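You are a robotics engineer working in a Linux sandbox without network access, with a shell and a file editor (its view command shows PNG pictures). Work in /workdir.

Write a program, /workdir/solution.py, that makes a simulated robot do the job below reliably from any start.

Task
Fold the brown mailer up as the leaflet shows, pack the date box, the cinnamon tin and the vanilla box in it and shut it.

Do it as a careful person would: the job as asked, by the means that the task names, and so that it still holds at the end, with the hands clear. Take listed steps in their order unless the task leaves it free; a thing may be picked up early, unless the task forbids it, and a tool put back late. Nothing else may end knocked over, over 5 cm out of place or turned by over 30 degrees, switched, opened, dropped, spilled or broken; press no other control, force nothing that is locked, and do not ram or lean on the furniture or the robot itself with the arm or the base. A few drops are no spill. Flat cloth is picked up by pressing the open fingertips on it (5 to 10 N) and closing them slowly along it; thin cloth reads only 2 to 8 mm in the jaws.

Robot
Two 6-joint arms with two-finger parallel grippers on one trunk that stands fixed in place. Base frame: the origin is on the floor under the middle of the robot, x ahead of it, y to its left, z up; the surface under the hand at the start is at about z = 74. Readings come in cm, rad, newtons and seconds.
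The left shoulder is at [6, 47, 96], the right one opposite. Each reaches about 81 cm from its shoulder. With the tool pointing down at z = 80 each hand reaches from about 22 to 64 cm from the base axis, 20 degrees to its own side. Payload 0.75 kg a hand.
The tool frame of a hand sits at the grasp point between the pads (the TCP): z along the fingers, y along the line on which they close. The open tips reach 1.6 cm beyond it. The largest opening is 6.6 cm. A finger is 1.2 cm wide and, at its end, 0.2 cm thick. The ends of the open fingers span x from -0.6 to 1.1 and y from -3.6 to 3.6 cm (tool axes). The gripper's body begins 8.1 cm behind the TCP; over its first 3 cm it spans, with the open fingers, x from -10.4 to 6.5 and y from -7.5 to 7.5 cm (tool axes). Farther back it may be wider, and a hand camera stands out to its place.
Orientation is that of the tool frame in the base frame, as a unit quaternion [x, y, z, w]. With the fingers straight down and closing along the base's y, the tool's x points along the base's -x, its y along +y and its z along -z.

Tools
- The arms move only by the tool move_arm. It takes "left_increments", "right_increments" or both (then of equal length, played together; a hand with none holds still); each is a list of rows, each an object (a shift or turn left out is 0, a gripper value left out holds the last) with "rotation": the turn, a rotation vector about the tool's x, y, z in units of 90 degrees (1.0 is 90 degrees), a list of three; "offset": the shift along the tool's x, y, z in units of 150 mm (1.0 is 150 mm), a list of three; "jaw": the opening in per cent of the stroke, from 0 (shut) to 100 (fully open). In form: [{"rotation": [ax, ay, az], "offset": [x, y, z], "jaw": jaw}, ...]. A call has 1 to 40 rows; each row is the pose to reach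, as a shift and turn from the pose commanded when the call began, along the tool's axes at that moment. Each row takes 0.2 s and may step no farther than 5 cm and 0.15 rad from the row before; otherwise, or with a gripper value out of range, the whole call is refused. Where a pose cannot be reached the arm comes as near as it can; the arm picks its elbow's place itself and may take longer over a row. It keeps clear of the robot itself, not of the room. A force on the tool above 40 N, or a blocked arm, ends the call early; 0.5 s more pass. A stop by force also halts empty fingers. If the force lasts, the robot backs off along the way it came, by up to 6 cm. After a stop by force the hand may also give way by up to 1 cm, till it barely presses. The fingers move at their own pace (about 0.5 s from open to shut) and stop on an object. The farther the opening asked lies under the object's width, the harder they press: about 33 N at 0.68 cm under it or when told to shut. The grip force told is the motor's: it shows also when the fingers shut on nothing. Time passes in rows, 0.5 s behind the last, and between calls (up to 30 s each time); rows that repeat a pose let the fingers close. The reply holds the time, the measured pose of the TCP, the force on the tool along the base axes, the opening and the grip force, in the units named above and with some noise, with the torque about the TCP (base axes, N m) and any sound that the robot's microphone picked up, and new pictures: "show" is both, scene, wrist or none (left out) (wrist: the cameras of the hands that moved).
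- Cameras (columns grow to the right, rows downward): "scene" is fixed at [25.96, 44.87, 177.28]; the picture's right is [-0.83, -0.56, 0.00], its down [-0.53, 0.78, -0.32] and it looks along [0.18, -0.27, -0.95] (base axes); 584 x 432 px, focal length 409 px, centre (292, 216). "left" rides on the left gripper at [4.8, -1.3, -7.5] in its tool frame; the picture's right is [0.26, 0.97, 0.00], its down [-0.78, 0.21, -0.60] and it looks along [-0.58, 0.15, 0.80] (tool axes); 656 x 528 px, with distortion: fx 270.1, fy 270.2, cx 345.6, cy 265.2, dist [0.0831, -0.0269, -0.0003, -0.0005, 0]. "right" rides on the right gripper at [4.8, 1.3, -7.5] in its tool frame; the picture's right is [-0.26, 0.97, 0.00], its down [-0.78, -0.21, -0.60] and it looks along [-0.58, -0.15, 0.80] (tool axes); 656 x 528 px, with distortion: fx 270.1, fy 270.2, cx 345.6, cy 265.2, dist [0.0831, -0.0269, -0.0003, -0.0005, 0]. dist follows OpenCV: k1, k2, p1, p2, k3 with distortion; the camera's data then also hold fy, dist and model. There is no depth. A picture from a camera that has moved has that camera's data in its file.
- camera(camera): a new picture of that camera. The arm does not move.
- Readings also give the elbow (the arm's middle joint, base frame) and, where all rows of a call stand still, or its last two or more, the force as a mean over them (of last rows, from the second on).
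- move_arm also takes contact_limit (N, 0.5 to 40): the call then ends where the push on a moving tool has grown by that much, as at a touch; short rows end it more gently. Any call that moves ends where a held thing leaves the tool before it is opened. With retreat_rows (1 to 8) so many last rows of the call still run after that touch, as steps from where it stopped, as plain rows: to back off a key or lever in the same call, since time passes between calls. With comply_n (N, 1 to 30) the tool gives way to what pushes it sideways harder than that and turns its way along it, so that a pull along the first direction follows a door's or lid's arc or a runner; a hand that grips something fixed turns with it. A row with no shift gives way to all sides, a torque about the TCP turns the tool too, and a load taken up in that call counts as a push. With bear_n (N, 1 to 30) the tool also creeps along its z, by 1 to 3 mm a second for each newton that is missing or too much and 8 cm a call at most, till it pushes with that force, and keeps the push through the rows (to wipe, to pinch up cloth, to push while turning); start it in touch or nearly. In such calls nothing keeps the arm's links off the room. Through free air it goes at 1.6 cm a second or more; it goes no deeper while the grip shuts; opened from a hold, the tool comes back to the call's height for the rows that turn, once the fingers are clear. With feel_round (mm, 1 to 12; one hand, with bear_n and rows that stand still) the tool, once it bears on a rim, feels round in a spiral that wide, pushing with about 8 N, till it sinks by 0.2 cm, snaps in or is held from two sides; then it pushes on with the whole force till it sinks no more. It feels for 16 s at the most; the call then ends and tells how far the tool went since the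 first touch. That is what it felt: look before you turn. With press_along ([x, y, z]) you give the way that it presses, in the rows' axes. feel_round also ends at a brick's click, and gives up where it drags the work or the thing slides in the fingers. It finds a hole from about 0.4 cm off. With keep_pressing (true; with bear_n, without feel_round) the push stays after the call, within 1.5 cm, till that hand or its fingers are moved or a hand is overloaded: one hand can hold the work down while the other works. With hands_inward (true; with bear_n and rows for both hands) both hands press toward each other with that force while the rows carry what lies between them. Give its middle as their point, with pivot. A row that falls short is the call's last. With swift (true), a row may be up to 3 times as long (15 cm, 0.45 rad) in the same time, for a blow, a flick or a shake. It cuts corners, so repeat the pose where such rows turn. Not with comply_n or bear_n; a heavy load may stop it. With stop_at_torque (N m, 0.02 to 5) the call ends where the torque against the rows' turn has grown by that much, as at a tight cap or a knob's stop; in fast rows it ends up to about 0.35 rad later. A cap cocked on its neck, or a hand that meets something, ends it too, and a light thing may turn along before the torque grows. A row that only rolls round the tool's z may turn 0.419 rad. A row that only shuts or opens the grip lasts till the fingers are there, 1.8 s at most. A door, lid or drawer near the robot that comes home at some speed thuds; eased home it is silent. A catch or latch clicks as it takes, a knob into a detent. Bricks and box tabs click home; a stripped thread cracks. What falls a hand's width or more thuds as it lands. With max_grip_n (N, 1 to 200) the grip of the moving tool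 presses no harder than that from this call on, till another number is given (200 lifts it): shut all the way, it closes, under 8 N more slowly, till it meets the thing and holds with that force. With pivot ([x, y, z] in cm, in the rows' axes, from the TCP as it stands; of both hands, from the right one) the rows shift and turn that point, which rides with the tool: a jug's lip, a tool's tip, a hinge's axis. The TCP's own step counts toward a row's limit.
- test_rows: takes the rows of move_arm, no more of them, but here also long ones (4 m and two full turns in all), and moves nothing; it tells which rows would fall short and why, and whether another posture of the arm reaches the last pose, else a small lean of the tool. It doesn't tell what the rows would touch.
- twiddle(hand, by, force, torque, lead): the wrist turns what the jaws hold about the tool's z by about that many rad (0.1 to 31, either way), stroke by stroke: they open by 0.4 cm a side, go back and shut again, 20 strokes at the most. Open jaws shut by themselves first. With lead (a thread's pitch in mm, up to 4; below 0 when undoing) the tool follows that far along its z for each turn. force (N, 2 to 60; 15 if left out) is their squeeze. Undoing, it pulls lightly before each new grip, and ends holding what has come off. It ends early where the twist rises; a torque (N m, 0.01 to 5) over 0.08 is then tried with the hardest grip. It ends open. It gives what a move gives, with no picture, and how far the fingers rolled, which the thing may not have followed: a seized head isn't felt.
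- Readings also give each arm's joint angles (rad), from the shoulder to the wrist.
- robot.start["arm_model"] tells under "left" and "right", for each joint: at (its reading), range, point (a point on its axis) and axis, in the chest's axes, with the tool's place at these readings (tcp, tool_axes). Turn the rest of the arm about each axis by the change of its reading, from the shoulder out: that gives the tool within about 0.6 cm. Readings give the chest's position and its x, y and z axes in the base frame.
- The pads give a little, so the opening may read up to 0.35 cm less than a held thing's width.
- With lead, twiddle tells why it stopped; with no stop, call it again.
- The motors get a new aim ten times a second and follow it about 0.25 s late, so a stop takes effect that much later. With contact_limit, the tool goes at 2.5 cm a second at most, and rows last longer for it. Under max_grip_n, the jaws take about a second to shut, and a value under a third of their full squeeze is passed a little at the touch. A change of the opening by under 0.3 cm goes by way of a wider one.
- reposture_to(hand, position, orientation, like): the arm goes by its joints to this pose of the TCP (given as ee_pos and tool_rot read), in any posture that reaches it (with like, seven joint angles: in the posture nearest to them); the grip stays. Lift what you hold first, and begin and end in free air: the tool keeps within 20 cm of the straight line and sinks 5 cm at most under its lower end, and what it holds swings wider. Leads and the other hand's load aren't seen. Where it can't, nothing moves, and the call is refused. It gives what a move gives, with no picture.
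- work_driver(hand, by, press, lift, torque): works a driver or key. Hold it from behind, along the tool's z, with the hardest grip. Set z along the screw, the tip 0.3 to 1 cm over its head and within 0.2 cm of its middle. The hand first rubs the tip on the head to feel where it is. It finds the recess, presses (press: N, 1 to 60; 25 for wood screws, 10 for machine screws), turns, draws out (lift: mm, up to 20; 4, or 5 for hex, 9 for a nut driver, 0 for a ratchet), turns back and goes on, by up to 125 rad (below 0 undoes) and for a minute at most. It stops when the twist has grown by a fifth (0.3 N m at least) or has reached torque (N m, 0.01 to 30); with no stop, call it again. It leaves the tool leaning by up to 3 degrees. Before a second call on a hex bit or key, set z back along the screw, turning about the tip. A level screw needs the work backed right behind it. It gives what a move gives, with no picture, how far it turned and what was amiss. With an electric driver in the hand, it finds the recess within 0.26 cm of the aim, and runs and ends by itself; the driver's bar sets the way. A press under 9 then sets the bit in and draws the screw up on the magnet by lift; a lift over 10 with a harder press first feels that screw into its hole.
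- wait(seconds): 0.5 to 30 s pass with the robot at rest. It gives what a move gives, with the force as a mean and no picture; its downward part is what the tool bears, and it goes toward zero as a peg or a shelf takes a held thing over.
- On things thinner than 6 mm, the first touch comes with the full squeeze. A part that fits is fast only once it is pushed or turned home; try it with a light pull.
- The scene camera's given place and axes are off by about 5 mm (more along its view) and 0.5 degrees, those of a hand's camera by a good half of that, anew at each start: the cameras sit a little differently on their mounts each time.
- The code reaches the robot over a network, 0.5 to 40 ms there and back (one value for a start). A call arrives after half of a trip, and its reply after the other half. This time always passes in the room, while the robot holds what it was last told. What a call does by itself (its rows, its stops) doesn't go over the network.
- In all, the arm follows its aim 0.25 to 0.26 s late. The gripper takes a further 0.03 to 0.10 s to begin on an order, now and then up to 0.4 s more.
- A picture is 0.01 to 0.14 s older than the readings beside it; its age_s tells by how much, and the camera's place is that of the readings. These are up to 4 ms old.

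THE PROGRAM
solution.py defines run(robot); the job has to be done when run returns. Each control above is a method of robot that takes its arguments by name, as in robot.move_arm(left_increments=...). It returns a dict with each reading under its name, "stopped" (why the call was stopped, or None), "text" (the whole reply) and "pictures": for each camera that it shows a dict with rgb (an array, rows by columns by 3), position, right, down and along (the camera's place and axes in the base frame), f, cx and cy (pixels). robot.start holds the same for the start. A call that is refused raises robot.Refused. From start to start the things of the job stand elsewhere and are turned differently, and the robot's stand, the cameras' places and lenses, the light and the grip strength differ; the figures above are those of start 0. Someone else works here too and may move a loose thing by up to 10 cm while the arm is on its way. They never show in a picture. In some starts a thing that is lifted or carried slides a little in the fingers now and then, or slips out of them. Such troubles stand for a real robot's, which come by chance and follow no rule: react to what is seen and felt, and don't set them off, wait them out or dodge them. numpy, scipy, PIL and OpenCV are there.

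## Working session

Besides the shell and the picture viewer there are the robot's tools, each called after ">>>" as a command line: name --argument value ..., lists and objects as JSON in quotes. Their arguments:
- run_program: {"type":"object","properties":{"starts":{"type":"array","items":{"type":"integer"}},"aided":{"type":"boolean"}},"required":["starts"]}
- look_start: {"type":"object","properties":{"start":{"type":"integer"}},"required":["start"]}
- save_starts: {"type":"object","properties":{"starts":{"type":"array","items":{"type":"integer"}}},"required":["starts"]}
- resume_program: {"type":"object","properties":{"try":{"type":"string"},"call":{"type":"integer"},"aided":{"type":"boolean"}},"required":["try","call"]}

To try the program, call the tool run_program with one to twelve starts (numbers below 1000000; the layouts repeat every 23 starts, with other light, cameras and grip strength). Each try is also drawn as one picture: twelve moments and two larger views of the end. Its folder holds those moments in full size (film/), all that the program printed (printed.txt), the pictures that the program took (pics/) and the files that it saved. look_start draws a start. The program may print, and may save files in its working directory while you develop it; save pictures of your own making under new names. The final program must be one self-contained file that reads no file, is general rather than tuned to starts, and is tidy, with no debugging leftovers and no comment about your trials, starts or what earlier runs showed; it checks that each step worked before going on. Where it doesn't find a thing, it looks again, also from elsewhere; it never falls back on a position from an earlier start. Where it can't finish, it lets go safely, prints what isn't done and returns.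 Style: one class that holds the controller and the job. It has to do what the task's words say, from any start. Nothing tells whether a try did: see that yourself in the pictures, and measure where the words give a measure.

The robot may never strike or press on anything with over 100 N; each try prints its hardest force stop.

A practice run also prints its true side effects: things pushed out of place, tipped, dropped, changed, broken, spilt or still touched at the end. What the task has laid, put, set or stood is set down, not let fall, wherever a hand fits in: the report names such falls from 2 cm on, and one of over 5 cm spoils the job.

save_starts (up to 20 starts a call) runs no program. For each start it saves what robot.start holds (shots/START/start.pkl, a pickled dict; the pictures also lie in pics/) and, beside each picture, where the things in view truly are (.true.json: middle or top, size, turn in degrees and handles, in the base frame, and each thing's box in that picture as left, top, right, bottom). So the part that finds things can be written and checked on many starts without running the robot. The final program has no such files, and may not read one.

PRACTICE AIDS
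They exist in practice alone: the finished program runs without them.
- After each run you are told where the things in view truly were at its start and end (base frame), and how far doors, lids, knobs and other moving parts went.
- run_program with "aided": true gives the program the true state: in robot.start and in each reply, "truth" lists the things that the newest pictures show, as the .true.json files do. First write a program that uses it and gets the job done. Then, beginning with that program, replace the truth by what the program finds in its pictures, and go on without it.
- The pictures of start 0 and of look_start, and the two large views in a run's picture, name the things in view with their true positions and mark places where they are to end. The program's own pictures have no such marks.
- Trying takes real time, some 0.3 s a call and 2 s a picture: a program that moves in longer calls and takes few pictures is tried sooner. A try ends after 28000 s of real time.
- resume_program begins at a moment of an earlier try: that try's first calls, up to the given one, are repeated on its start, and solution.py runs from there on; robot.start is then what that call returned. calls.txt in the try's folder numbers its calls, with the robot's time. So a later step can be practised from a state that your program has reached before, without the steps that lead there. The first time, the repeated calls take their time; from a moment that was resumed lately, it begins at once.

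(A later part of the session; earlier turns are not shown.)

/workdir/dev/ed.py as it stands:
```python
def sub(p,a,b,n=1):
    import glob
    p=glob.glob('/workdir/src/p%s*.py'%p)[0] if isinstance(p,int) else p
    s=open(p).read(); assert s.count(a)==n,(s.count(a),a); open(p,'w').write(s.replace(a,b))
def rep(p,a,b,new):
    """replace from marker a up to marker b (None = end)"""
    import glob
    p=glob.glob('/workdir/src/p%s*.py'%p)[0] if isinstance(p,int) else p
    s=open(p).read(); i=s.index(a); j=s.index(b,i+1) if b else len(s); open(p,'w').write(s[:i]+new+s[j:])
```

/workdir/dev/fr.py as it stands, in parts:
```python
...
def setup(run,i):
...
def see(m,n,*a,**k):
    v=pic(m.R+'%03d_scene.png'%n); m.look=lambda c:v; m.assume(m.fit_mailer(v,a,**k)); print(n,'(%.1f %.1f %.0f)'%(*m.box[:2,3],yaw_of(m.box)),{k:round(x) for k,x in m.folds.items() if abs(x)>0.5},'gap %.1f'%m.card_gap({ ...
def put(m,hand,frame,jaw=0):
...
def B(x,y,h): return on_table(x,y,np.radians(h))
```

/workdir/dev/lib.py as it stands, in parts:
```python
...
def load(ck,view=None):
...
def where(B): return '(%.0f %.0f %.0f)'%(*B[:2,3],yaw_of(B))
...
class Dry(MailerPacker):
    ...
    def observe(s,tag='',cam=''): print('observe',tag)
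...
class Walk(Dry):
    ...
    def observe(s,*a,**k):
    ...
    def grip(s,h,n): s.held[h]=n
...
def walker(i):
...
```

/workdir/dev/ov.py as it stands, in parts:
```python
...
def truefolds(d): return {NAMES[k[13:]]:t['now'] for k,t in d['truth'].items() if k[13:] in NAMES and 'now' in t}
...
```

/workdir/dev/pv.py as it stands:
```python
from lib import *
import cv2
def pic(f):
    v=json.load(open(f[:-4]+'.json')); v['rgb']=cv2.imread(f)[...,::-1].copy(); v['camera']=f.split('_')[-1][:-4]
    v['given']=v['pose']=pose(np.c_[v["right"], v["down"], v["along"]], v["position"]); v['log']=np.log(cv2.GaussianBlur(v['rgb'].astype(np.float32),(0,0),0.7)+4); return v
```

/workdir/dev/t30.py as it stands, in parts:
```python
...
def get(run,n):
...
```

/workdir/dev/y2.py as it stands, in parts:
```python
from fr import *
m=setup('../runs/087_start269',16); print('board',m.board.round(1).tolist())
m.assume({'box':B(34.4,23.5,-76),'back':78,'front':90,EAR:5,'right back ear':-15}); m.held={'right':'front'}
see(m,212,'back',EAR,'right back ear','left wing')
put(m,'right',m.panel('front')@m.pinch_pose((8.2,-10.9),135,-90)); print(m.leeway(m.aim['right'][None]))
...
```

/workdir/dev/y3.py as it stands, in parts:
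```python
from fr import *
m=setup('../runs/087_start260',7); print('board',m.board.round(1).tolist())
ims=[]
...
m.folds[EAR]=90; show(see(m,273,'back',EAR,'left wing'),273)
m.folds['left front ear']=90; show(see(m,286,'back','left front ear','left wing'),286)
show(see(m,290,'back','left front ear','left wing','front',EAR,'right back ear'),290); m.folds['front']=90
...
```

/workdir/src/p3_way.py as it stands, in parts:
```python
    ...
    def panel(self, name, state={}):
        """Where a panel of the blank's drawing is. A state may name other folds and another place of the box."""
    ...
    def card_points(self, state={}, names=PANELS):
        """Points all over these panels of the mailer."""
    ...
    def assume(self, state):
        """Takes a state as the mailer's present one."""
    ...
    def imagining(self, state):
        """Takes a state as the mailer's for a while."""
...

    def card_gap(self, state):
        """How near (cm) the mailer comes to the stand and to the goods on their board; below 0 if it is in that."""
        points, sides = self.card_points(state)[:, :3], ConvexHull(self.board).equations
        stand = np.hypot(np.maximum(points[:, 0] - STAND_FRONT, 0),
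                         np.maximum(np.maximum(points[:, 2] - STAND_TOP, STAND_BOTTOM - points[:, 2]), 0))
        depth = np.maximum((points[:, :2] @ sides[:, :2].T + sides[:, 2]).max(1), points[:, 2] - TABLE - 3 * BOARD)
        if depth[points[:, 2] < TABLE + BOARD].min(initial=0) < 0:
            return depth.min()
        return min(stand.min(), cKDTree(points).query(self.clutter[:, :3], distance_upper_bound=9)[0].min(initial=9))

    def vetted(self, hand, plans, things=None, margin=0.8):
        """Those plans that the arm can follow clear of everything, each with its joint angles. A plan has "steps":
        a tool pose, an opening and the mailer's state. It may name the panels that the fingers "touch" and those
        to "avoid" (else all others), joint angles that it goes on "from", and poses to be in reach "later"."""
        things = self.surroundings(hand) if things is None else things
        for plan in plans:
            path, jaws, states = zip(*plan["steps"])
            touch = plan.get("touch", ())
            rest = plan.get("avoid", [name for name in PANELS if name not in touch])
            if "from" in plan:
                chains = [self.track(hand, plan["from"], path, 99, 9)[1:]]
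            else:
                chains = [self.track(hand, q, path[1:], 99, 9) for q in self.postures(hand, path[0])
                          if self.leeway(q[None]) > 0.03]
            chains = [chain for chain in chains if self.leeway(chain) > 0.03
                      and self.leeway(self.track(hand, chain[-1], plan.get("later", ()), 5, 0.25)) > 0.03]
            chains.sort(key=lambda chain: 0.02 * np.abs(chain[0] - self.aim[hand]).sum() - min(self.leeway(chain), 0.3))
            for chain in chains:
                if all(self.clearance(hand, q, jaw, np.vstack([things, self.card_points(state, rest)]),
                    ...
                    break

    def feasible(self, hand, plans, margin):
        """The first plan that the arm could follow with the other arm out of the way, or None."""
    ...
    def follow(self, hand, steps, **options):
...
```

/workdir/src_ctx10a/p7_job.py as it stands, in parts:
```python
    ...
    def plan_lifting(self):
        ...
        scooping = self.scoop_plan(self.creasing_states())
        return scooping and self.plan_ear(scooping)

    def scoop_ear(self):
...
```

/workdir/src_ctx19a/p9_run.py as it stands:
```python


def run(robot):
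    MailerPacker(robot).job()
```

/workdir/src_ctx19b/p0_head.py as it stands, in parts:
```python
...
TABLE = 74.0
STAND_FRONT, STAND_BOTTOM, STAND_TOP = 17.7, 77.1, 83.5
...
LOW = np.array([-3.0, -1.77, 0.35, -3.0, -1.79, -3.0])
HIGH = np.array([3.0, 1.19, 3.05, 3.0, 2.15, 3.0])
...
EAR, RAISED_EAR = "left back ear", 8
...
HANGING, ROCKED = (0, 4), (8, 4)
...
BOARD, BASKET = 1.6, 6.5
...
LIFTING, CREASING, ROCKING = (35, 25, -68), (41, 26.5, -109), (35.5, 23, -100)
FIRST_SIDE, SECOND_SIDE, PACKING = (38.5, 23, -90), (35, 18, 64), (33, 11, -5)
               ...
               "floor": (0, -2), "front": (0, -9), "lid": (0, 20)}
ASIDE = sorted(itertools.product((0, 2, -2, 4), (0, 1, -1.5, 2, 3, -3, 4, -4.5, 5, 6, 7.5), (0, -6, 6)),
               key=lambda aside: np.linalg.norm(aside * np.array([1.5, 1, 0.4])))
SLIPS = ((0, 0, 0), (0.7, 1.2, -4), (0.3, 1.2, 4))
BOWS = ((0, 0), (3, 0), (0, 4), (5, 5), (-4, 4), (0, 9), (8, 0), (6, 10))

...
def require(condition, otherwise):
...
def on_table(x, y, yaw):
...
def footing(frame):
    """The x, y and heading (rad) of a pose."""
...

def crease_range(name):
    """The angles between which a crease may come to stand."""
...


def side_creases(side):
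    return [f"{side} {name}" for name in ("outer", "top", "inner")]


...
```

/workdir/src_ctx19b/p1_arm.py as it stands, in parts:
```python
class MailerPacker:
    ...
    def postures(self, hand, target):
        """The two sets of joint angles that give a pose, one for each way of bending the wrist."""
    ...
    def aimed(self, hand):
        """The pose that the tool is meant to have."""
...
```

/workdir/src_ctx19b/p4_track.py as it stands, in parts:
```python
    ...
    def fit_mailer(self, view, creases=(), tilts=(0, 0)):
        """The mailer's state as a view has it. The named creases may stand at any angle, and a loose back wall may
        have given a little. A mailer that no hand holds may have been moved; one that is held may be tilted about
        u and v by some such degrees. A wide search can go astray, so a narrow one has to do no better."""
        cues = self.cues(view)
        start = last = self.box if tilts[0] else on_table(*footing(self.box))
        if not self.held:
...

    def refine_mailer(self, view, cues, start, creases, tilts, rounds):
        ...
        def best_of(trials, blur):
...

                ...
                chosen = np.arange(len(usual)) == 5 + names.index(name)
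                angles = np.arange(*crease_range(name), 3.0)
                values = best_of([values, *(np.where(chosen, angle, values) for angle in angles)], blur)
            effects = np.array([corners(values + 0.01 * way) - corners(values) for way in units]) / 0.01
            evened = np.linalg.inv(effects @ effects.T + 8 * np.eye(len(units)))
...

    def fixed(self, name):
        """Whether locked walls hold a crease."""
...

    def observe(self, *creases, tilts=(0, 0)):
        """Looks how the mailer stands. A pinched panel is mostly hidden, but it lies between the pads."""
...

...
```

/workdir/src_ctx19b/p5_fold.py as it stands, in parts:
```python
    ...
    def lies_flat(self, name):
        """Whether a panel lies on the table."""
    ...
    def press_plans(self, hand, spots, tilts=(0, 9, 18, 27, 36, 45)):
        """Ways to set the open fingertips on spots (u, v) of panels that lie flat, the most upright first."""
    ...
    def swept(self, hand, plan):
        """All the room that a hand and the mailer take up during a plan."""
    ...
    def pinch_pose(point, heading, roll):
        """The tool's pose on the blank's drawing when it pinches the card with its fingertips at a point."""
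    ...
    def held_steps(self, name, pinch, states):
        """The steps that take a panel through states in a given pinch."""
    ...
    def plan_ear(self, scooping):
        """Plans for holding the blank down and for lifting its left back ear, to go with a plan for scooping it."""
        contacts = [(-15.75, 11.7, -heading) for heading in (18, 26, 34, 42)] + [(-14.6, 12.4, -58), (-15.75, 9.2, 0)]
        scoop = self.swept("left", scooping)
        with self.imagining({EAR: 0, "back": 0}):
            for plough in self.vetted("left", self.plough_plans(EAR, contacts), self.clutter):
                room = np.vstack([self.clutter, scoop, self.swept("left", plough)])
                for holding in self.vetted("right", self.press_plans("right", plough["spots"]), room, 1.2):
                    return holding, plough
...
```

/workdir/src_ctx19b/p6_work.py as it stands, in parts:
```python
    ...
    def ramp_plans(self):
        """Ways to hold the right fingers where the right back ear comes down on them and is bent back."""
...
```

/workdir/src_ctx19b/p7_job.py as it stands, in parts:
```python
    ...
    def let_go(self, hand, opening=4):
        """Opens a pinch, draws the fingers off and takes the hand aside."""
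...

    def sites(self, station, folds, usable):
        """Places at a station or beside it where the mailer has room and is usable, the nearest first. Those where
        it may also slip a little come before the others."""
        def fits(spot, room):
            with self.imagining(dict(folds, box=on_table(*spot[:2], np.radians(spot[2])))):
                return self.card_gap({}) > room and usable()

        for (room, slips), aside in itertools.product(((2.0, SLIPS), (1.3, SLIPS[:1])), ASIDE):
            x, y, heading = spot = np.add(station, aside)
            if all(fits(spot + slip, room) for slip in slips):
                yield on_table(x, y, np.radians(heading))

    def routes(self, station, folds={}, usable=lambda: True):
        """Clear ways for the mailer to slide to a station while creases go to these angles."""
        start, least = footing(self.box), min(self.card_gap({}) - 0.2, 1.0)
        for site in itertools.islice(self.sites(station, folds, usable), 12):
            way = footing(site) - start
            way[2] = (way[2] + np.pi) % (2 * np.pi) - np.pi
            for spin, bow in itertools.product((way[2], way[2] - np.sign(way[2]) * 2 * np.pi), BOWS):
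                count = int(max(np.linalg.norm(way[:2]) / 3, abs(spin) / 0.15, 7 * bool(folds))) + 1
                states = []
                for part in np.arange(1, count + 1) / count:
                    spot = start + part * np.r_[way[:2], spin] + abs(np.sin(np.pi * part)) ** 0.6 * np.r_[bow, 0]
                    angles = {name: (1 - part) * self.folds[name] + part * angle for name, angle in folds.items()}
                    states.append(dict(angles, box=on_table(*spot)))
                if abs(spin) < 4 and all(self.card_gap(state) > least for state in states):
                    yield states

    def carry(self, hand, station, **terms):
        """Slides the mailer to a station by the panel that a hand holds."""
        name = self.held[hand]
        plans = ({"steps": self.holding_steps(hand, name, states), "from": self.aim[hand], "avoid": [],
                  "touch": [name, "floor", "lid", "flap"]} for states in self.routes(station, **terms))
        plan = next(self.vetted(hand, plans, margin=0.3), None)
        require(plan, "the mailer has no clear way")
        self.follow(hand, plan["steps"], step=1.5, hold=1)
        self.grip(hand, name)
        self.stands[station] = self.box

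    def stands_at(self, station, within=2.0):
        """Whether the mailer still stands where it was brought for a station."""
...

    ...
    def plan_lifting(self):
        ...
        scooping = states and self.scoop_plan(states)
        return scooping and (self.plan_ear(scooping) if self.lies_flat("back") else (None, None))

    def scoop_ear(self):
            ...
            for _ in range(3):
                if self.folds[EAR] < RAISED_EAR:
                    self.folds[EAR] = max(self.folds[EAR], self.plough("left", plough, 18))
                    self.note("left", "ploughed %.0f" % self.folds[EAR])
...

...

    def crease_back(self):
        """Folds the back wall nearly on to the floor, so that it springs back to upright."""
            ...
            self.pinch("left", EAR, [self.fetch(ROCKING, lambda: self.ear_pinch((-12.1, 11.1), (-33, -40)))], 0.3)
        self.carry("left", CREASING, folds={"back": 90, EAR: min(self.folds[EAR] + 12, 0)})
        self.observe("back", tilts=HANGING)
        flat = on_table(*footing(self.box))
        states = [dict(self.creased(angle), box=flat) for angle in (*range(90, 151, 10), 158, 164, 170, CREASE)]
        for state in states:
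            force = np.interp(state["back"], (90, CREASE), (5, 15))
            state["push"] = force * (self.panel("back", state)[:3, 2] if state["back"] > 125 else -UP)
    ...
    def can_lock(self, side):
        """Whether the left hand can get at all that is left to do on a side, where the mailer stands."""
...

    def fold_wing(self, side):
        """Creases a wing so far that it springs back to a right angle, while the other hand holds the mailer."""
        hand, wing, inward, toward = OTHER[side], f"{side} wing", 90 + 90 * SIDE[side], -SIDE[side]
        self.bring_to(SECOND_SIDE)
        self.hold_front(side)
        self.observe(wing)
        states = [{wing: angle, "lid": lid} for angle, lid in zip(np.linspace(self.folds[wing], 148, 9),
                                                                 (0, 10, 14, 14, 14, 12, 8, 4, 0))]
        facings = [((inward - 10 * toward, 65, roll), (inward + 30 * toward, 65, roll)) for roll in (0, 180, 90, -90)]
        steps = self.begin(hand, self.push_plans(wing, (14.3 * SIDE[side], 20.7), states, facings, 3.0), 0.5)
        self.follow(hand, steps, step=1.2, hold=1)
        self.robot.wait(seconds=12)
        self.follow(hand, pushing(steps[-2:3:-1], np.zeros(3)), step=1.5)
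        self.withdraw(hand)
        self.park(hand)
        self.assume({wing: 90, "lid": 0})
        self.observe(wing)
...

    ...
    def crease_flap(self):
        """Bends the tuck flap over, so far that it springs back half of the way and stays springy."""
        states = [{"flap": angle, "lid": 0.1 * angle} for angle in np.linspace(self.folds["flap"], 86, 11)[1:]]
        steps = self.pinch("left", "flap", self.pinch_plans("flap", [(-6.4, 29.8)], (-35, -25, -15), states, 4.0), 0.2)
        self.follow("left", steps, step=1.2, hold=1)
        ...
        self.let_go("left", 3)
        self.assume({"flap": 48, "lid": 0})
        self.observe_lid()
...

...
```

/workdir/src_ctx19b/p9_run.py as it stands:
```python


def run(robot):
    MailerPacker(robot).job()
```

```bash
cd /workdir/dev; python3 - <<'E'
from ed import *
rep(3,'    def card_gap','    def vetted','''    def card_gap(self, state):
        """How near (cm) the mailer comes to the stand and to other things; below 0 it reaches into the goods' board."""
        points, sides = self.card_points(state)[:, :3], ConvexHull(self.board).equations
        stand = np.hypot(np.maximum(points[:, 0] - STAND_FRONT, 0),
                         np.maximum(np.maximum(points[:, 2] - STAND_TOP, STAND_BOTTOM - points[:, 2]), 0))
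        board = (points[points[:, 2] < TABLE + BOARD, :2] @ sides[:, :2].T + sides[:, 2]).max(1)
        things = cKDTree(points).query(self.clutter[:, :3], distance_upper_bound=9)[0]
        return np.r_[stand, board[board < 0], things].min()

''')
sub(0,'''ASIDE = sorted(itertools.product((0, 2, -2, 4), (0, 1, -1.5, 2, 3, -3, 4, -4.5, 5, 6, 7.5), (0, -6, 6)),
               key=lambda aside: np.linalg.norm(aside * np.array([1.5, 1, 0.4])))''','''ASIDE = sorted(itertools.product((0, 2, -2, 4, -4, -5.5), (0, 1, -1.5, 2, 3, -3, 4, -4.5, 5, 6, 7.5),
                                 (0, -6, 6, -12, -18)), key=lambda way: np.linalg.norm(way * np.array([1.5, 1, 0.4])))''')
sub(0,'BOWS = ((0, 0), (3, 0), (0, 4), (5, 5), (-4, 4), (0, 9), (8, 0), (6, 10))','BOWS = ((0, 0), (3, 0), (-2, 1.5), (0, 4), (5, 5), (-4, 4), (0, 9), (8, 0), (6, 10), (-4, 12))')
rep(7,'    def sites','    def stands_at','''    def sites(self, station, folds, usable):
        """Places at a station or beside it where the mailer has room and is usable, the nearest first. Those where
        it may also slip a little come before the tight ones."""
        def fits(spot, room):
            with self.imagining(dict(folds, box=on_table(*spot[:2], np.radians(spot[2])))):
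                return self.card_gap({}) > room and usable()

        for room, slips in ((2.0, SLIPS), (1.3, SLIPS[:1]), (0.4 - self.slack, SLIPS[:1])):
            spots = (spot for spot in np.add(station, ASIDE) if all(fits(spot + slip, room) for slip in slips))
            for x, y, heading in itertools.islice(spots, 10):
                yield on_table(x, y, np.radians(heading))

    def routes(self, station, folds={}, usable=lambda: True):
        """Clear ways for the mailer to slide to a station while creases go to these angles."""
        start, least = footing(self.box), min(self.card_gap({}) - 0.3, 1.0) - self.slack
        for site in self.sites(station, folds, usable):
            way = footing(site) - start
            way[2] = (way[2] + np.pi) % (2 * np.pi) - np.pi
            for spin, bow in itertools.product((way[2], way[2] - np.sign(way[2]) * 2 * np.pi), BOWS):
                count = int(max(np.linalg.norm(way[:2]) / 3, abs(spin) / 0.15, 7 * bool(folds))) + 1
                states = []
                for part in np.arange(1, count + 1) / count:
                    spot = start + part * np.r_[way[:2], spin] + abs(np.sin(np.pi * part)) ** 0.6 * np.r_[bow, 0]
                    angles = {name: (1 - part) * self.folds[name] + part * angle for name, angle in folds.items()}
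                    states.append(dict(angles, box=on_table(*spot)))
                if abs(spin) < 4 and all(self.card_gap(state) > least for state in states):
                    yield states

    def carry(self, hand, station, folds={}, usable=lambda: True):
        """Slides the mailer to a station by the panel that a hand holds, where the arm need not stretch to its end."""
        name = self.held[hand]
        pinch = np.linalg.inv(self.panel(name)) @ self.aimed(hand)

        def suits():
            arm = self.postures(hand, self.panel(name) @ pinch)[0][:3]
            return np.minimum(arm - LOW[:3], HIGH[:3] - arm).min() > 0.05 and usable()

        plans = ({"steps": self.held_steps(name, pinch, states), "from": self.aim[hand], "avoid": [],
                  "touch": [name, "floor", "lid", "flap"]} for states in self.routes(station, folds, suits))
        plan = next(self.vetted(hand, plans, margin=0.3), None)
        require(plan, "the mailer has no clear way")
        self.follow(hand, plan["steps"], step=1.5, hold=1)
        self.grip(hand, name)
        self.stands[station] = self.box

''')
E
python3 y2.py | sed -n '/^--/,$p' | head -3
cat > y6.py <<'E'
from fr import *
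def tryit(m,f,tag):
    for sl in (0,0.5,1,1.5):
        m.slack=sl; t0=time.time(); keep=dict(m.aim),dict(m.sent)
        with m.imagining({}):
            try: f(); print(tag,'ok slack',sl,where(m.box),'gap %.1f'%m.card_gap({}),'%.0fs'%(time.time()-t0)); break
            except RuntimeError as e: print(tag,sl,e,'%.0fs'%(time.time()-t0))
            finally: m.aim,m.sent=map(dict,keep); m.slack=0
m=setup('../runs/087_start269',16)
m.assume({'box':B(41,28,-109),'back':90,EAR:0}); m.held={'left':EAR}; see(m,134,'back',tilts=HANGING); m.folds['right back ear']=-40;  m.box=B(42,27,-97); see(m,154,'back',tilts=HANGING)
put(m,'left',m.panel(EAR)@m.pinch_pose((-12.6,11.1),-33,-90)); print(m.aim['left'])
tryit(m,lambda:m.carry("left", ROCKING, folds={EAR: -7}, usable=m.plan_rocking),'269 rock'); m.aim['left']=walker(16).aim['left']
m.assume({'box':B(34.4,23.5,-76),'back':78,'front':90,EAR:5,'right back ear':-15}); m.held={'right':'front'}
see(m,212,'back',EAR,'right back ear','left wing')
put(m,'right',m.panel('front')@m.pinch_pose((8.2,-10.9),135,-90))
tryit(m,lambda:m.carry('right',FIRST_SIDE,usable=lambda:m.can_lock('left')),'269 side')
m=setup('../runs/087_start260',7)
m.assume({'box':B(40,32,-117),'back':90,EAR:0}); m.held={'left':EAR}; see(m,124,'back',tilts=HANGING); m.assume({'back':90,'box':on_table(*footing(m.box))}); print('ramp',bool(m.feasible('right',m.ramp_plans(),0.8)))
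m.assume({'box':B(38.8,27.9,-109),'back':80,'front':90,EAR:90,'right back ear':-15,'left front ear':12}); m.held={'right':'front'}; see(m,292)
put(m,'right',m.panel('front')@m.pinch_pose((8.2,-10.9),135,-90))
tryit(m,lambda:m.carry('right',FIRST_SIDE,usable=lambda:m.can_lock('left')),'260 side')
E
timeout 550 python3 y6.py
```

```text
--
90 135 [1.08 0.91 1.21 0.94 0.54 1.79] 0.27629329466880226 [-0.1   0.7   0.71]
['(36 28 -102) 0.14 True', '(37 28 -102) 0.06 True', '(34 25 -102) 0.21 False', '(37 25 -108) -0.11 False', '(36 29 -102) 0.09 True', '(36 29 -102) -0.22 False']
134 (39.6 30.6 -119) {'back': 88} gap 4.9
154 (43.4 28.5 -96) {'back': 91, 'right back ear': -40} gap 0.5
[-0.25  0.86  1.48  0.96  1.44 -2.41]
269 rock ok slack 0 (34 25 -106) gap 2.9 0s
212 (33.5 24.1 -82) {'front': 90, 'back': 76, 'left back ear': 6, 'left wing': 11, 'right back ear': -18} gap -2.6
269 side ok slack 0 (34 25 -102) gap 2.8 2s
124 (39.5 33.4 -116) {'back': 87} gap 5.1
ramp False
292 (38.9 27.9 -109) {'front': 90, 'back': 80, 'left front ear': 12, 'left back ear': 90, 'right back ear': -15} gap -0.4
260 side ok slack 0 (34 26 -108) gap 1.6 1s
```

```bash
cd /workdir/dev; export OMP_NUM_THREADS=1; python3 - <<'E'
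from ed import *
sub(7,'''        self.carry("left", CREASING, folds={"back": 90, EAR: min(self.folds[EAR] + 12, 0)})
        self.observe("back", tilts=HANGING)
''','''        self.carry("left", CREASING, folds={"back": 90, EAR: min(self.folds[EAR] + 12, 0)})
        self.observe("back", tilts=HANGING)
        if not self.plan_ramp():
            self.carry("left", tuple(footing(self.box) * (1, 1, 180 / np.pi)), usable=self.plan_ramp)
            self.observe("back", tilts=HANGING)
''')
sub(7,'''    def crease_back(self):''','''    def plan_ramp(self):
        """A plan for the right hand's part in creasing the back wall, once the mailer lies flat."""
        with self.imagining({"box": on_table(*footing(self.box))}):
            return self.feasible("right", self.ramp_plans(), 0.8)

    def crease_back(self):''')
sub(7,'''        return scooping and (self.plan_ear(scooping) if self.lies_flat("back") else (None, None))
''','''        return scooping and self.plan_ear(scooping)
''')
sub(7,'''                if self.folds[EAR] < RAISED_EAR:
''','''                if plough and self.folds[EAR] < RAISED_EAR:
''')
sub(5,'''        """Plans for holding the blank down and for lifting its left back ear, to go with a plan for scooping it."""
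        contacts = [(-15.75, 11.7, -heading) for heading in (18, 26, 34, 42)] + [(-14.6, 12.4, -58), (-15.75, 9.2, 0)]
        scoop = self.swept("left", scooping)
''','''        """Plans for holding the blank down and for lifting its left back ear, to go with a plan for scooping it.
        The ear of a back wall that has left the table needs no lifting."""
        contacts = [(-15.75, 11.7, -heading) for heading in (18, 26, 34, 42)] + [(-14.6, 12.4, -58), (-15.75, 9.2, 0)]
        scoop = np.vstack([self.clutter, self.swept("left", scooping)])
        if not self.lies_flat("back"):
            return next(self.vetted("right", self.press_plans("right", [(14, -1), (21, -1)]), scoop, 1.2), None), None
''')
sub(5,'''room = np.vstack([self.clutter, scoop, self.swept("left", plough)])''','''room = np.vstack([scoop, self.swept("left", plough)])''')
E
cat > y7.py <<'E'
from fr import *
m=walker(7)
for h in (-109,-116,-123):
    print('heading',h)
    for x in (37,39,41,43):
      o=''
      for y in (26,28,30,31,32,33,34):
        m.assume({'box':B(x,y,h),'back':90}); o+=' %5.1f%s'%(m.card_gap({}),'R' if m.plan_ramp() else '-')
      print('  x',x,o,flush=True)
m.assume({'box':B(39.5,33.4,-116),'back':87}); m.held={'left':EAR}; put(m,'left',m.panel(EAR)@m.pinch_pose((-12.6,11.1),-33,-90))
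m.carry("left", tuple(footing(m.box) * (1, 1, 180 / np.pi)), usable=m.plan_ramp); print(where(m.box))
m=walker(7); m.assume({'box':B(38,32,-108),'back':30}); m.crease_back(); print(where(m.box))
E
timeout 300 python3 y7.py & 
cat > y8.py <<'E'
# errors of fits after both sides are locked, against truth
from ov import *
import collections
for run in sorted(glob.glob('../runs/083*')+glob.glob('../runs/08[45]*')):
    o=[]
    for f in sorted(glob.glob(run+'/v*.pkl')):
        d=pickle.load(open(f,'rb'))
        if len(d['locked'])==2 and d['view']['camera']=='scene' and d.get('truth'):
            t=truefolds(d); o.append('%s:%s/%s/%s'%(f[-7:-4],*[round(t[k]) if k in t else '' for k in('front','back','lid')]))
    print(run[8:],' '.join(o))
E
python3 y8.py; wait
```

```text
heading -109
  x 37    0.3R   1.1R   2.9R   3.9R   3.9R   3.9R   3.9-
  x 39   -0.9R   1.3R   3.2R   4.1R   5.1R   5.4-   5.4-
  x 41   -0.4R   1.7R   3.6R   4.6R   5.5-   6.5-   7.1-
  x 43    0.2R   2.2R   4.1R   5.0-   6.0-   6.9-   7.9-
heading -116
  x 37    3.0R   3.4R   3.4R   3.4R   3.4R   3.4R   3.4-
  x 39    1.3R   2.3R   3.8R   4.7R   4.7R   4.7-   4.7-
  x 41   -0.5R   1.5R   3.4R   4.4R   5.4-   6.3-   6.3-
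  x 43   -0.1R   1.9R   3.9R   4.9-   5.9-   6.8-   7.8-
heading -123
  x 37    3.0-   3.0-   3.0-   3.0-   3.0-   3.0-   3.0-
  x 39    4.0R   4.0R   4.0R   4.0R   4.0R   4.0R   4.0-
083_start115 318:87/86/0 319:87/86/0 331:88/91/0 337:88/91/0 342:88/91/0 346:88/91/0 347:88/91/0 359:88/91/-6 361:88/91/-6 369:88/91/0 370:88/91/0 397:88/91/0 398:88/91/0 425:88/91/0 426:88/91/0 448:85/91/0 454:85/91/0 467:84/91/1 471:84/91/1 477:84/91/6 482:84/91/63 497:89/91/91 498:89/91/91
083_start116 308:89/86/0 309:89/86/0 321:89/91/0 327:89/91/0 332:89/91/0 336:89/91/0 337:89/91/0 349:89/91/-6 351:89/91/-6 359:89/91/0 360:89/91/0 386:89/91/0 387:89/91/0 410:89/91/0 411:89/91/0 433:89/91/0 439:89/91/0 452:89/91/1 456:89/91/1 462:89/91/5 467:84/91/62 482:89/91/91 483:89/91/91
083_start118 338:89/86/0 339:89/86/0 351:89/91/0 357:89/91/0 362:89/91/0 366:89/91/0 367:89/91/0 379:90/88/-7 381:90/88/-7 389:90/88/0 390:90/88/0 413:90/88/0 414:90/88/0 437:90/88/0 438:90/88/0 460:90/88/0 466:90/88/0 479:89/90/2 483:89/90/2 489:89/90/6 494:84/91/64 509:89/91/91 510:89/91/91
083_start119 297:86/85/0 298:86/85/0 310:86/87/-4 314:86/87/-4 316:86/87/-4 317:86/87/-4 329:86/86/-4 333:86/86/-4 335:86/86/-4 336:86/86/-4 348:86/84/-4 352:86/84/-4 354:86/84/-4 355:86/84/-4 367:86/84/-3 371:86/84/-3 373:86/84/-3 374:86/84/-3 386:86/84/-2
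083_start120 305:88/86/0 306:88/86/0 318:88/91/0 324:88/91/0 329:88/91/0 333:88/91/0 334:88/91/0 346:88/91/-6 348:88/91/-6 356:88/91/0 357:88/91/0 381:88/91/0 382:88/91/0 404:88/91/0 405:88/91/0 424:88/91/0 425:88/91/0 426:88/91/0 453:88/91/0 459:88/91/0 472:88/91/1 476:88/91/1 482:88/91/5 487:84/91/63 502:89/91/91 503:89/91/91
083_start121 293:89/86/0 294:89/86/0 306:89/91/0 312:89/91/0 317:89/91/0 321:89/91/0 322:89/91/0 334:89/90/-6 336:89/90/-6 344:89/90/0 345:89/90/0 367:89/90/0 368:89/90/0 390:89/90/0 391:89/90/0 409:89/90/0 410:89/90/0 411:89/90/0 428:89/90/0 429:89/90/0 430:89/90/0 457:89/90/0 463:89/90/0 476:89/91/2 480:89/91/2 486:89/91/5 491:84/91/61 506:89/91/91 507:89/91/91
083_start122 290:88/86/0 291:88/86/0 303:88/91/0 309:88/91/0 314:88/91/0 318:88/91/0 319:88/91/0 330:88/90/-6 332:88/90/-6 340:88/90/0 341:88/90/0 367:88/90/0 368:88/90/0 391:88/90/0 392:88/90/0 404:88/90/0 405:88/90/0 406:88/90/0 431:88/90/0 437:88/90/0 450:88/91/1 454:88/91/1 460:88/91/5 465:84/91/63 480:89/91/91 481:89/91/91
083_start123 331:88/86/0 332:88/86/0 344:89/91/0 350:89/91/0 355:89/91/0 359:88/91/0 360:88/91/0 371:88/90/-6 373:88/90/-6 381:88/90/0 382:88/90/0 405:88/90/0 406:88/90/0 429:88/90/0 430:88/90/0 457:88/90/0 463:88/90/0 476:88/91/1 480:88/91/1 486:88/91/5 491:84/91/63 506:89/91/91 507:89/91/91
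083_start125 318:89/86/0 319:89/86/0 331:89/91/0 337:89/91/0 342:89/91/0 346:89/91/0 347:89/91/0 359:89/90/-6 361:89/90/-6 369:89/90/0 370:89/90/0 393:89/90/0 394:89/90/0 416:89/90/0 417:89/90/0 445:89/90/0 451:89/90/0 464:89/91/1 468:89/91/1 474:89/91/5 479:84/91/63 494:89/91/91 495:89/91/91
083_start126 309:89/87/0 310:89/87/0 322:89/91/-1 328:89/91/-1 333:89/91/-1 337:89/91/-1 338:89/91/-1 349:89/88/-6 357:89/88/0 358:89/88/0 363:89/88/0 367:89/88/0 368:89/88/0 378:89/88/-1 380:89/88/-1 388:89/88/-1 389:89/88/-1 412:89/88/-1 413:89/88/-1 430:89/88/-1 431:89/88/-1 432:89/88/-1 455:89/88/-1 456:89/88/-1 483:89/88/-1 489:89/88/-1 503:89/90/2 507:89/90/2 513:89/90/5 518:84/91/66 533:89/91/91 534:89/91/91
083_start128 353:88/86/0 354:88/86/0 366:89/91/0 372:89/91/0 377:89/91/0 381:88/91/0 382:88/91/0 394:89/90/1 396:89/90/1 404:89/90/1 405:89/90/1 428:89/90/1 429:89/90/1 452:89/90/1 453:89/90/1 479:87/90/1 485:87/90/1 498:86/91/2 502:86/91/2 508:86/91/7 513:84/91/63 528:89/91/91 529:89/91/91
083_start134 303:88/86/0 304:88/86/0 316:89/91/0 322:89/91/0 327:89/91/0 331:89/91/0 332:89/91/0 344:89/90/-6 346:89/90/-6 354:89/90/0 355:89/90/0 381:89/90/0 382:89/90/0 405:89/90/0 406:89/90/0 429:89/90/0 435:89/90/0 448:89/91/1 452:89/91/1 458:89/91/4 468:89/91/2 469:89/91/2 470:89/91/2 474:89/91/2 480:89/91/4 490:89/91/1 491:89/91/1 492:89/91/1 496:89/91/1 502:89/91/5 507:84/91/63 523:89/91/91 524:89/91/91
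084_start119 312:88/86/0 313:88/86/0 325:89/91/0 331:89/91/0 336:89/91/0 340:89/91/0 341:89/91/0 353:89/91/-5
085_start119 339:88/86/0 340:88/86/0 352:88/91/-5 358:88/91/0
  x 41    2.5R   3.7R   5.2R   5.6R   5.6-   5.6-   5.6-
  x 43    0.9R   2.5R   4.4R   5.4-   6.4-   7.4-   7.4-
(40 30 -116)
(36 29 -100)
```

```bash
cd /workdir/dev; export OMP_NUM_THREADS=1; python3 - <<'E'
from ed import *
rep(0,'def crease_range','def side_creases','')
sub(4,'''        """The mailer's state as a view has it. The named creases may stand at any angle, and a loose back wall may
        have given a little. A mailer that no hand holds may have been moved; one that is held may be tilted about
        u and v by some such degrees. A wide search can go astray, so a narrow one has to do no better."""
        cues = self.cues(view)
''','''        """The mailer's state as a view has it. The named creases may stand at any angle, and the back wall may have
        given a little. A mailer that no hand holds may have been moved; one that is held may be tilted about u and v
        by some such degrees. A wide search can go astray, so a narrow one has to do no better."""
        cues = self.cues(view)
        if self.fixed("back") and self.folds["flap"] < 20 and "lid" not in creases:
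            creases = (*creases, "back")
''')
sub(4,'''                angles = np.arange(*crease_range(name), 3.0)
                values = best_of([values, *(np.where(chosen, angle, values) for angle in angles)], blur)
''','''                values = best_of([values, *(np.where(chosen, angle, values) for angle in self.angles(name))], blur)
''')
sub(4,'''    def observe(self, *creases''','''    def angles(self, name):
        """The angles at which a crease may come to stand. The ears can slip a little in locked walls."""
        if self.fixed(name):
            return np.arange(83, 92, 1.5)
        return np.arange(*((-60, 135) if name.endswith(("ear", "wing")) else (-9, 115)), 3.0)

    def observe(self, *creases''')
sub(7,'''        states = [{"flap": angle, "lid": 0.1 * angle} for angle in np.linspace(self.folds["flap"], 86, 11)[1:]]
''','''        angles = np.linspace((self.folds["flap"], self.folds["back"]), (86, 90), 11)[1:]
        states = [{"flap": flap, "lid": 0.1 * flap, "back": back} for flap, back in angles]
''')
sub(7,'''        self.assume({"flap": 48, "lid": 0})''','''        self.assume({"flap": 48, "lid": 0, "back": 90})''')
rep(7,'    def fold_wing','        hand, wing, inward','''    def crease_wing(self, side):
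        """Creases a wing so far that it springs back to a right angle, while the other hand holds the mailer."""
''')
sub(7,'''        self.observe(wing)
        require(self.folds[wing] > 78, f"the {wing} is not folded in")
        if side == "right":
            self.let_go(side)
            self.observe()
''','''        self.observe(wing)
        require(self.folds[wing] > 78, f"the {wing} is not folded in")

    def fold_wing(self, side):
        """Folds a wing in, unless a second look has shown that it is in."""
        if self.folds[f"{side} wing"] < 80:
            self.crease_wing(side)
        if "right" in self.held:
            self.let_go("right")
            self.observe()
''')
E
grep -n "crease_range" *.py ../src/*.py | head; sed -n 1,80p harness.py 2>/dev/null | head -90; cat build.py
```

```text
final_086.py:182:def crease_range(name):
final_086.py:934:                angles = np.arange(*crease_range(name), 3.0)


# ======== development harness (not part of the final program) ========
import sys, pickle, base64, zlib, time, traceback
np.set_printoptions(precision=1, suppress=True, linewidth=200)
def short(n): return n.replace('brown mailer ','').replace('right ','R').replace('left ','L').replace(' wall','').replace('wall ','').replace('lid wing','wing').replace('tuck ','').replace(' ','')
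def yaw_of(T): return np.degrees(np.arctan2(T[1,0],T[0,0]))
def where(B): return '(%.1f %.1f %.0f)'%(*B[:2,3],yaw_of(B))
LOG=[]
NAMES={'front wall':'front','back wall':'back','lid':'lid','tuck flap':'flap',**{f'{d} {a}':f'{d} {b}' for d in HANDS for a,b in (('front ear','front ear'),('back ear','back ear'),('outer wall','outer'),('wall top','top'),('inner wall','inner'),('lid wing','wing'))}}
MID={'floor':(0,0),'front':(0,-9.78),'back':(0,9.82),'lid':(0,19.45),'flap':(0,28.8),**{f'{d} {a}':(SIDE[d]*u,v) for d in HANDS for a,u,v in (('outer',14,0),('top',17.98,0),('inner',21.91,0),('front ear',12.76,-9.68),('back ear',12.76,9.68),('wing',11.9,19.48))}}
def log(*a):
    with open('log.txt','a') as f: print(*a,file=f)
class Spy:
    def __init__(s,robot,n=0): s.r=robot; s.n=n; s.start=robot.start; s.Refused=robot.Refused; s.truth={}; s.new={}; s.sounds=[]
    def __getattr__(s,name):
        if name.startswith('__'): raise AttributeError(name)
        def f(**kw):
            r=getattr(s.r,name)(**kw); s.n+=1
            if r.get('truth'): s.new={t['name']:t for t in r['truth']}; s.truth.update(s.new)
            if r.get('stopped'): log('   [%d] STOPPED'%s.n,r['stopped'])
            for l in r['text'].split('\n'):
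                if 'sound' in l.lower() or 'heard' in l or 'click' in l or 'thud' in l or 'out of reach' in l: log('   [%d]'%s.n,l[:150])
            return r
        return f
class Dev(MailerPacker):
    def play(s,orders):
        r=MailerPacker.play(s,orders)
        if not r:
            for h in orders: LOG.append((s.robot.n,h,s.sent[h],s.joints(h)-s.zero[h],np.r_[s.reply[h+'_wrist_force'],s.reply[h+'_wrist_torque']],s.way[h].copy(),s.push[h].copy(),s.aim[h]-s.zero[h],s.reply[h+'_width']))
        return r
    def note(s,h,tag,tip=TIP): s.rep(h,tag,tip)
    def true_state(s):
        T={('floor' if n=='brown mailer' else NAMES.get(n[13:])):t for n,t in s.robot.new.items() if n.startswith('brown mailer')}; T.pop(None,None)
        if len(T)<3: return None
        folds=dict(s.folds,**{n:t['now'] for n,t in T.items() if 'now' in t}); F=panel_frames(folds)
        def known(n): return n in ('floor',None) or (n in T and known(PANELS[n][0]))
        ns=[n for n in T]; W=np.array([1 if known(n) else 0.15 for n in ns])[:,None]
        P=np.array([place(F[n],(*MID[n],0.15)) for n in ns]); Q=np.array([T[n]['centre'] for n in ns])+(0,0,0.04)
        B0=np.linalg.inv(s.fix)@s.box if hasattr(s,'fix') else s.box
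        x=least_squares(lambda x:np.r_[(W*(place(B0@nudge(x),P)-Q)).ravel(),0.01*x[:3],0.1*x[3:]],np.zeros(6)).x
        return B0@nudge(x),folds
    def look(s,camera):
        v=MailerPacker.look(s,camera); s._tag=sys._getframe(2).f_code.co_name
        if s.box is not None: s.keep(v,s._tag)
        return v
    def fit_mailer(s,view,creases=(),tilts=(0,0)):
        s._ask=(creases,tilts); s.keep(view,s._tag); s._ask=None; B0,F0=s.box,dict(s.folds)
        st=MailerPacker.fit_mailer(s,view,creases,tilts); D=np.linalg.inv(B0)@st['box']
        def off(D): return '%s %s'%(D[:3,3].round(1)+0,np.degrees(Rotation.from_matrix(D[:3,:3]).as_rotvec()).round()+0)
        o='   [%d] %s %s moved %s '%(s.robot.n,s._tag,where(st['box']),off(D))+' '.join('%s=%.0f'%(short(n),st[n]) for n in PANELS if n in creases or abs(st[n]-F0[n])>4)
        with s.imagining(st):
            t=s.true_state()
            if t:
                if not hasattr(s,'fix'): s.fix=s.box@np.linalg.inv(t[0])
                D=np.linalg.inv(s.fix@t[0])@s.box; e=' '.join('%s %.0f not %.0f'%(short(n),t[1][n],st[n]) for n in PANELS if abs(t[1][n]-st[n])>4.5 and n not in s.locked)
                if e or np.abs(D[:2,3]).max()>0.25 or np.abs(D[:3,:3]-np.eye(3)).max()>0.03: o+='  ERR %s %s'%(off(D),e)
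        log(o); return st
    def observe_side(s,side):
        MailerPacker.observe_side(s,side); log('   [%d] side scan'%s.robot.n,[round(s.folds[n]) for n in side_creases(side)],{k[13:]:t['now'] for k,t in s.robot.new.items() if side in k and 'wall' in k})
    def observe_lid(s):
        MailerPacker.observe_lid(s); t=s.true_state(); T={n:s.robot.new.get('brown mailer '+k,{}).get('now') for n,k in (('lid','lid'),('flap','tuck flap'))}
        log('   [%d] lid scan %s lid=%.0f flap=%.0f'%(s.robot.n,where(s.box),s.folds['lid'],s.folds['flap']),T,(np.linalg.inv(s.fix@t[0])@s.box)[:2,3] if t else '')
    def ck(s,name):
        d={k:v for k,v in s.__dict__.items() if k not in ('robot','sightings','reply') and not k.startswith('_')}
        d['reply']={k:v for k,v in s.reply.items() if k not in ('pictures','arm_model','truth')}
        pickle.dump((s.robot.n,d),open('ck_%s.pkl'%name,'wb')); log('== ck',name,'call',s.robot.n,'t=%.0f'%s.reply['clock'])
    def keep(s,v,tag=''):
        pickle.dump(dict(view={k:x for k,x in v.items() if k!='log'},box=s.box,folds=dict(s.folds),truth=dict(s.robot.truth),new=list(s.robot.new),aim={h:s.joints(h) for h in HANDS},jaw=dict(s.jaw),tag=tag,ask=getattr(s,'_ask',None),held=dict(s.held),fix=getattr(s,'fix',None),zero=dict(s.zero),mount=dict(s.mount),locked=list(s.locked),tints=getattr(s,'tints',None),clutter=s.clutter,goods=dict(s.goods),packed=list(s.packed)),open('v%03d.pkl'%s.robot.n,'wb'))
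    def rep(s,h,tag='',tip=TIP):
        B=np.linalg.inv(s.box); a=place(B@s.here(h),tip); b=place(B@s.aimed(h),tip)
        log('   [%d]'%s.robot.n,tag,h[0],'tip',a,'err',a-b,'F',B[:3,:3]@np.array(s.reply[h+'_wrist_force']),'w',s.reply[h+'_width'])
def run(robot):
    if CK:
        n,d=pickle.loads(zlib.decompress(base64.b64decode(CK))); m=Dev.__new__(Dev); m.slack=0.; m.cast={c:np.zeros(3,np.float32) for c in ('left','right','scene')}; m.__dict__.update(d); m.robot=Spy(robot,n)
    if CK and m.__dict__.pop('fresh',0): m.reply=m.robot.wait(seconds=0.5)
    if CK: pass
    else: m=Dev(Spy(robot))
    try: experiment(m)
    except SystemError as e: print(e)
import sys,glob,pickle,base64,zlib,os
# usage: build.py experiment.py [checkpoint.pkl]   |   build.py final
os.chdir('/workdir')
src=''.join(open(f).read() for f in sorted(glob.glob('src/p[0-8]*.py')))
if sys.argv[1]=='final': out=''.join(l for l in src.splitlines(True) if 'self.note(' not in l)+open('src/p9_run.py').read()
else:
    ck=''
    if len(sys.argv)>2:
        b=open(sys.argv[2],'rb').read(); ck=base64.b64encode(zlib.compress(b)).decode(); print('resume: try',os.path.dirname(sys.argv[2]),'call',pickle.loads(b)[0])
    out=src+open('dev/harness.py').read()+open(sys.argv[1]).read()+'\nCK=%r\n'%ck
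compile(out,'solution.py','exec'); open('solution.py','w').write(out)
```

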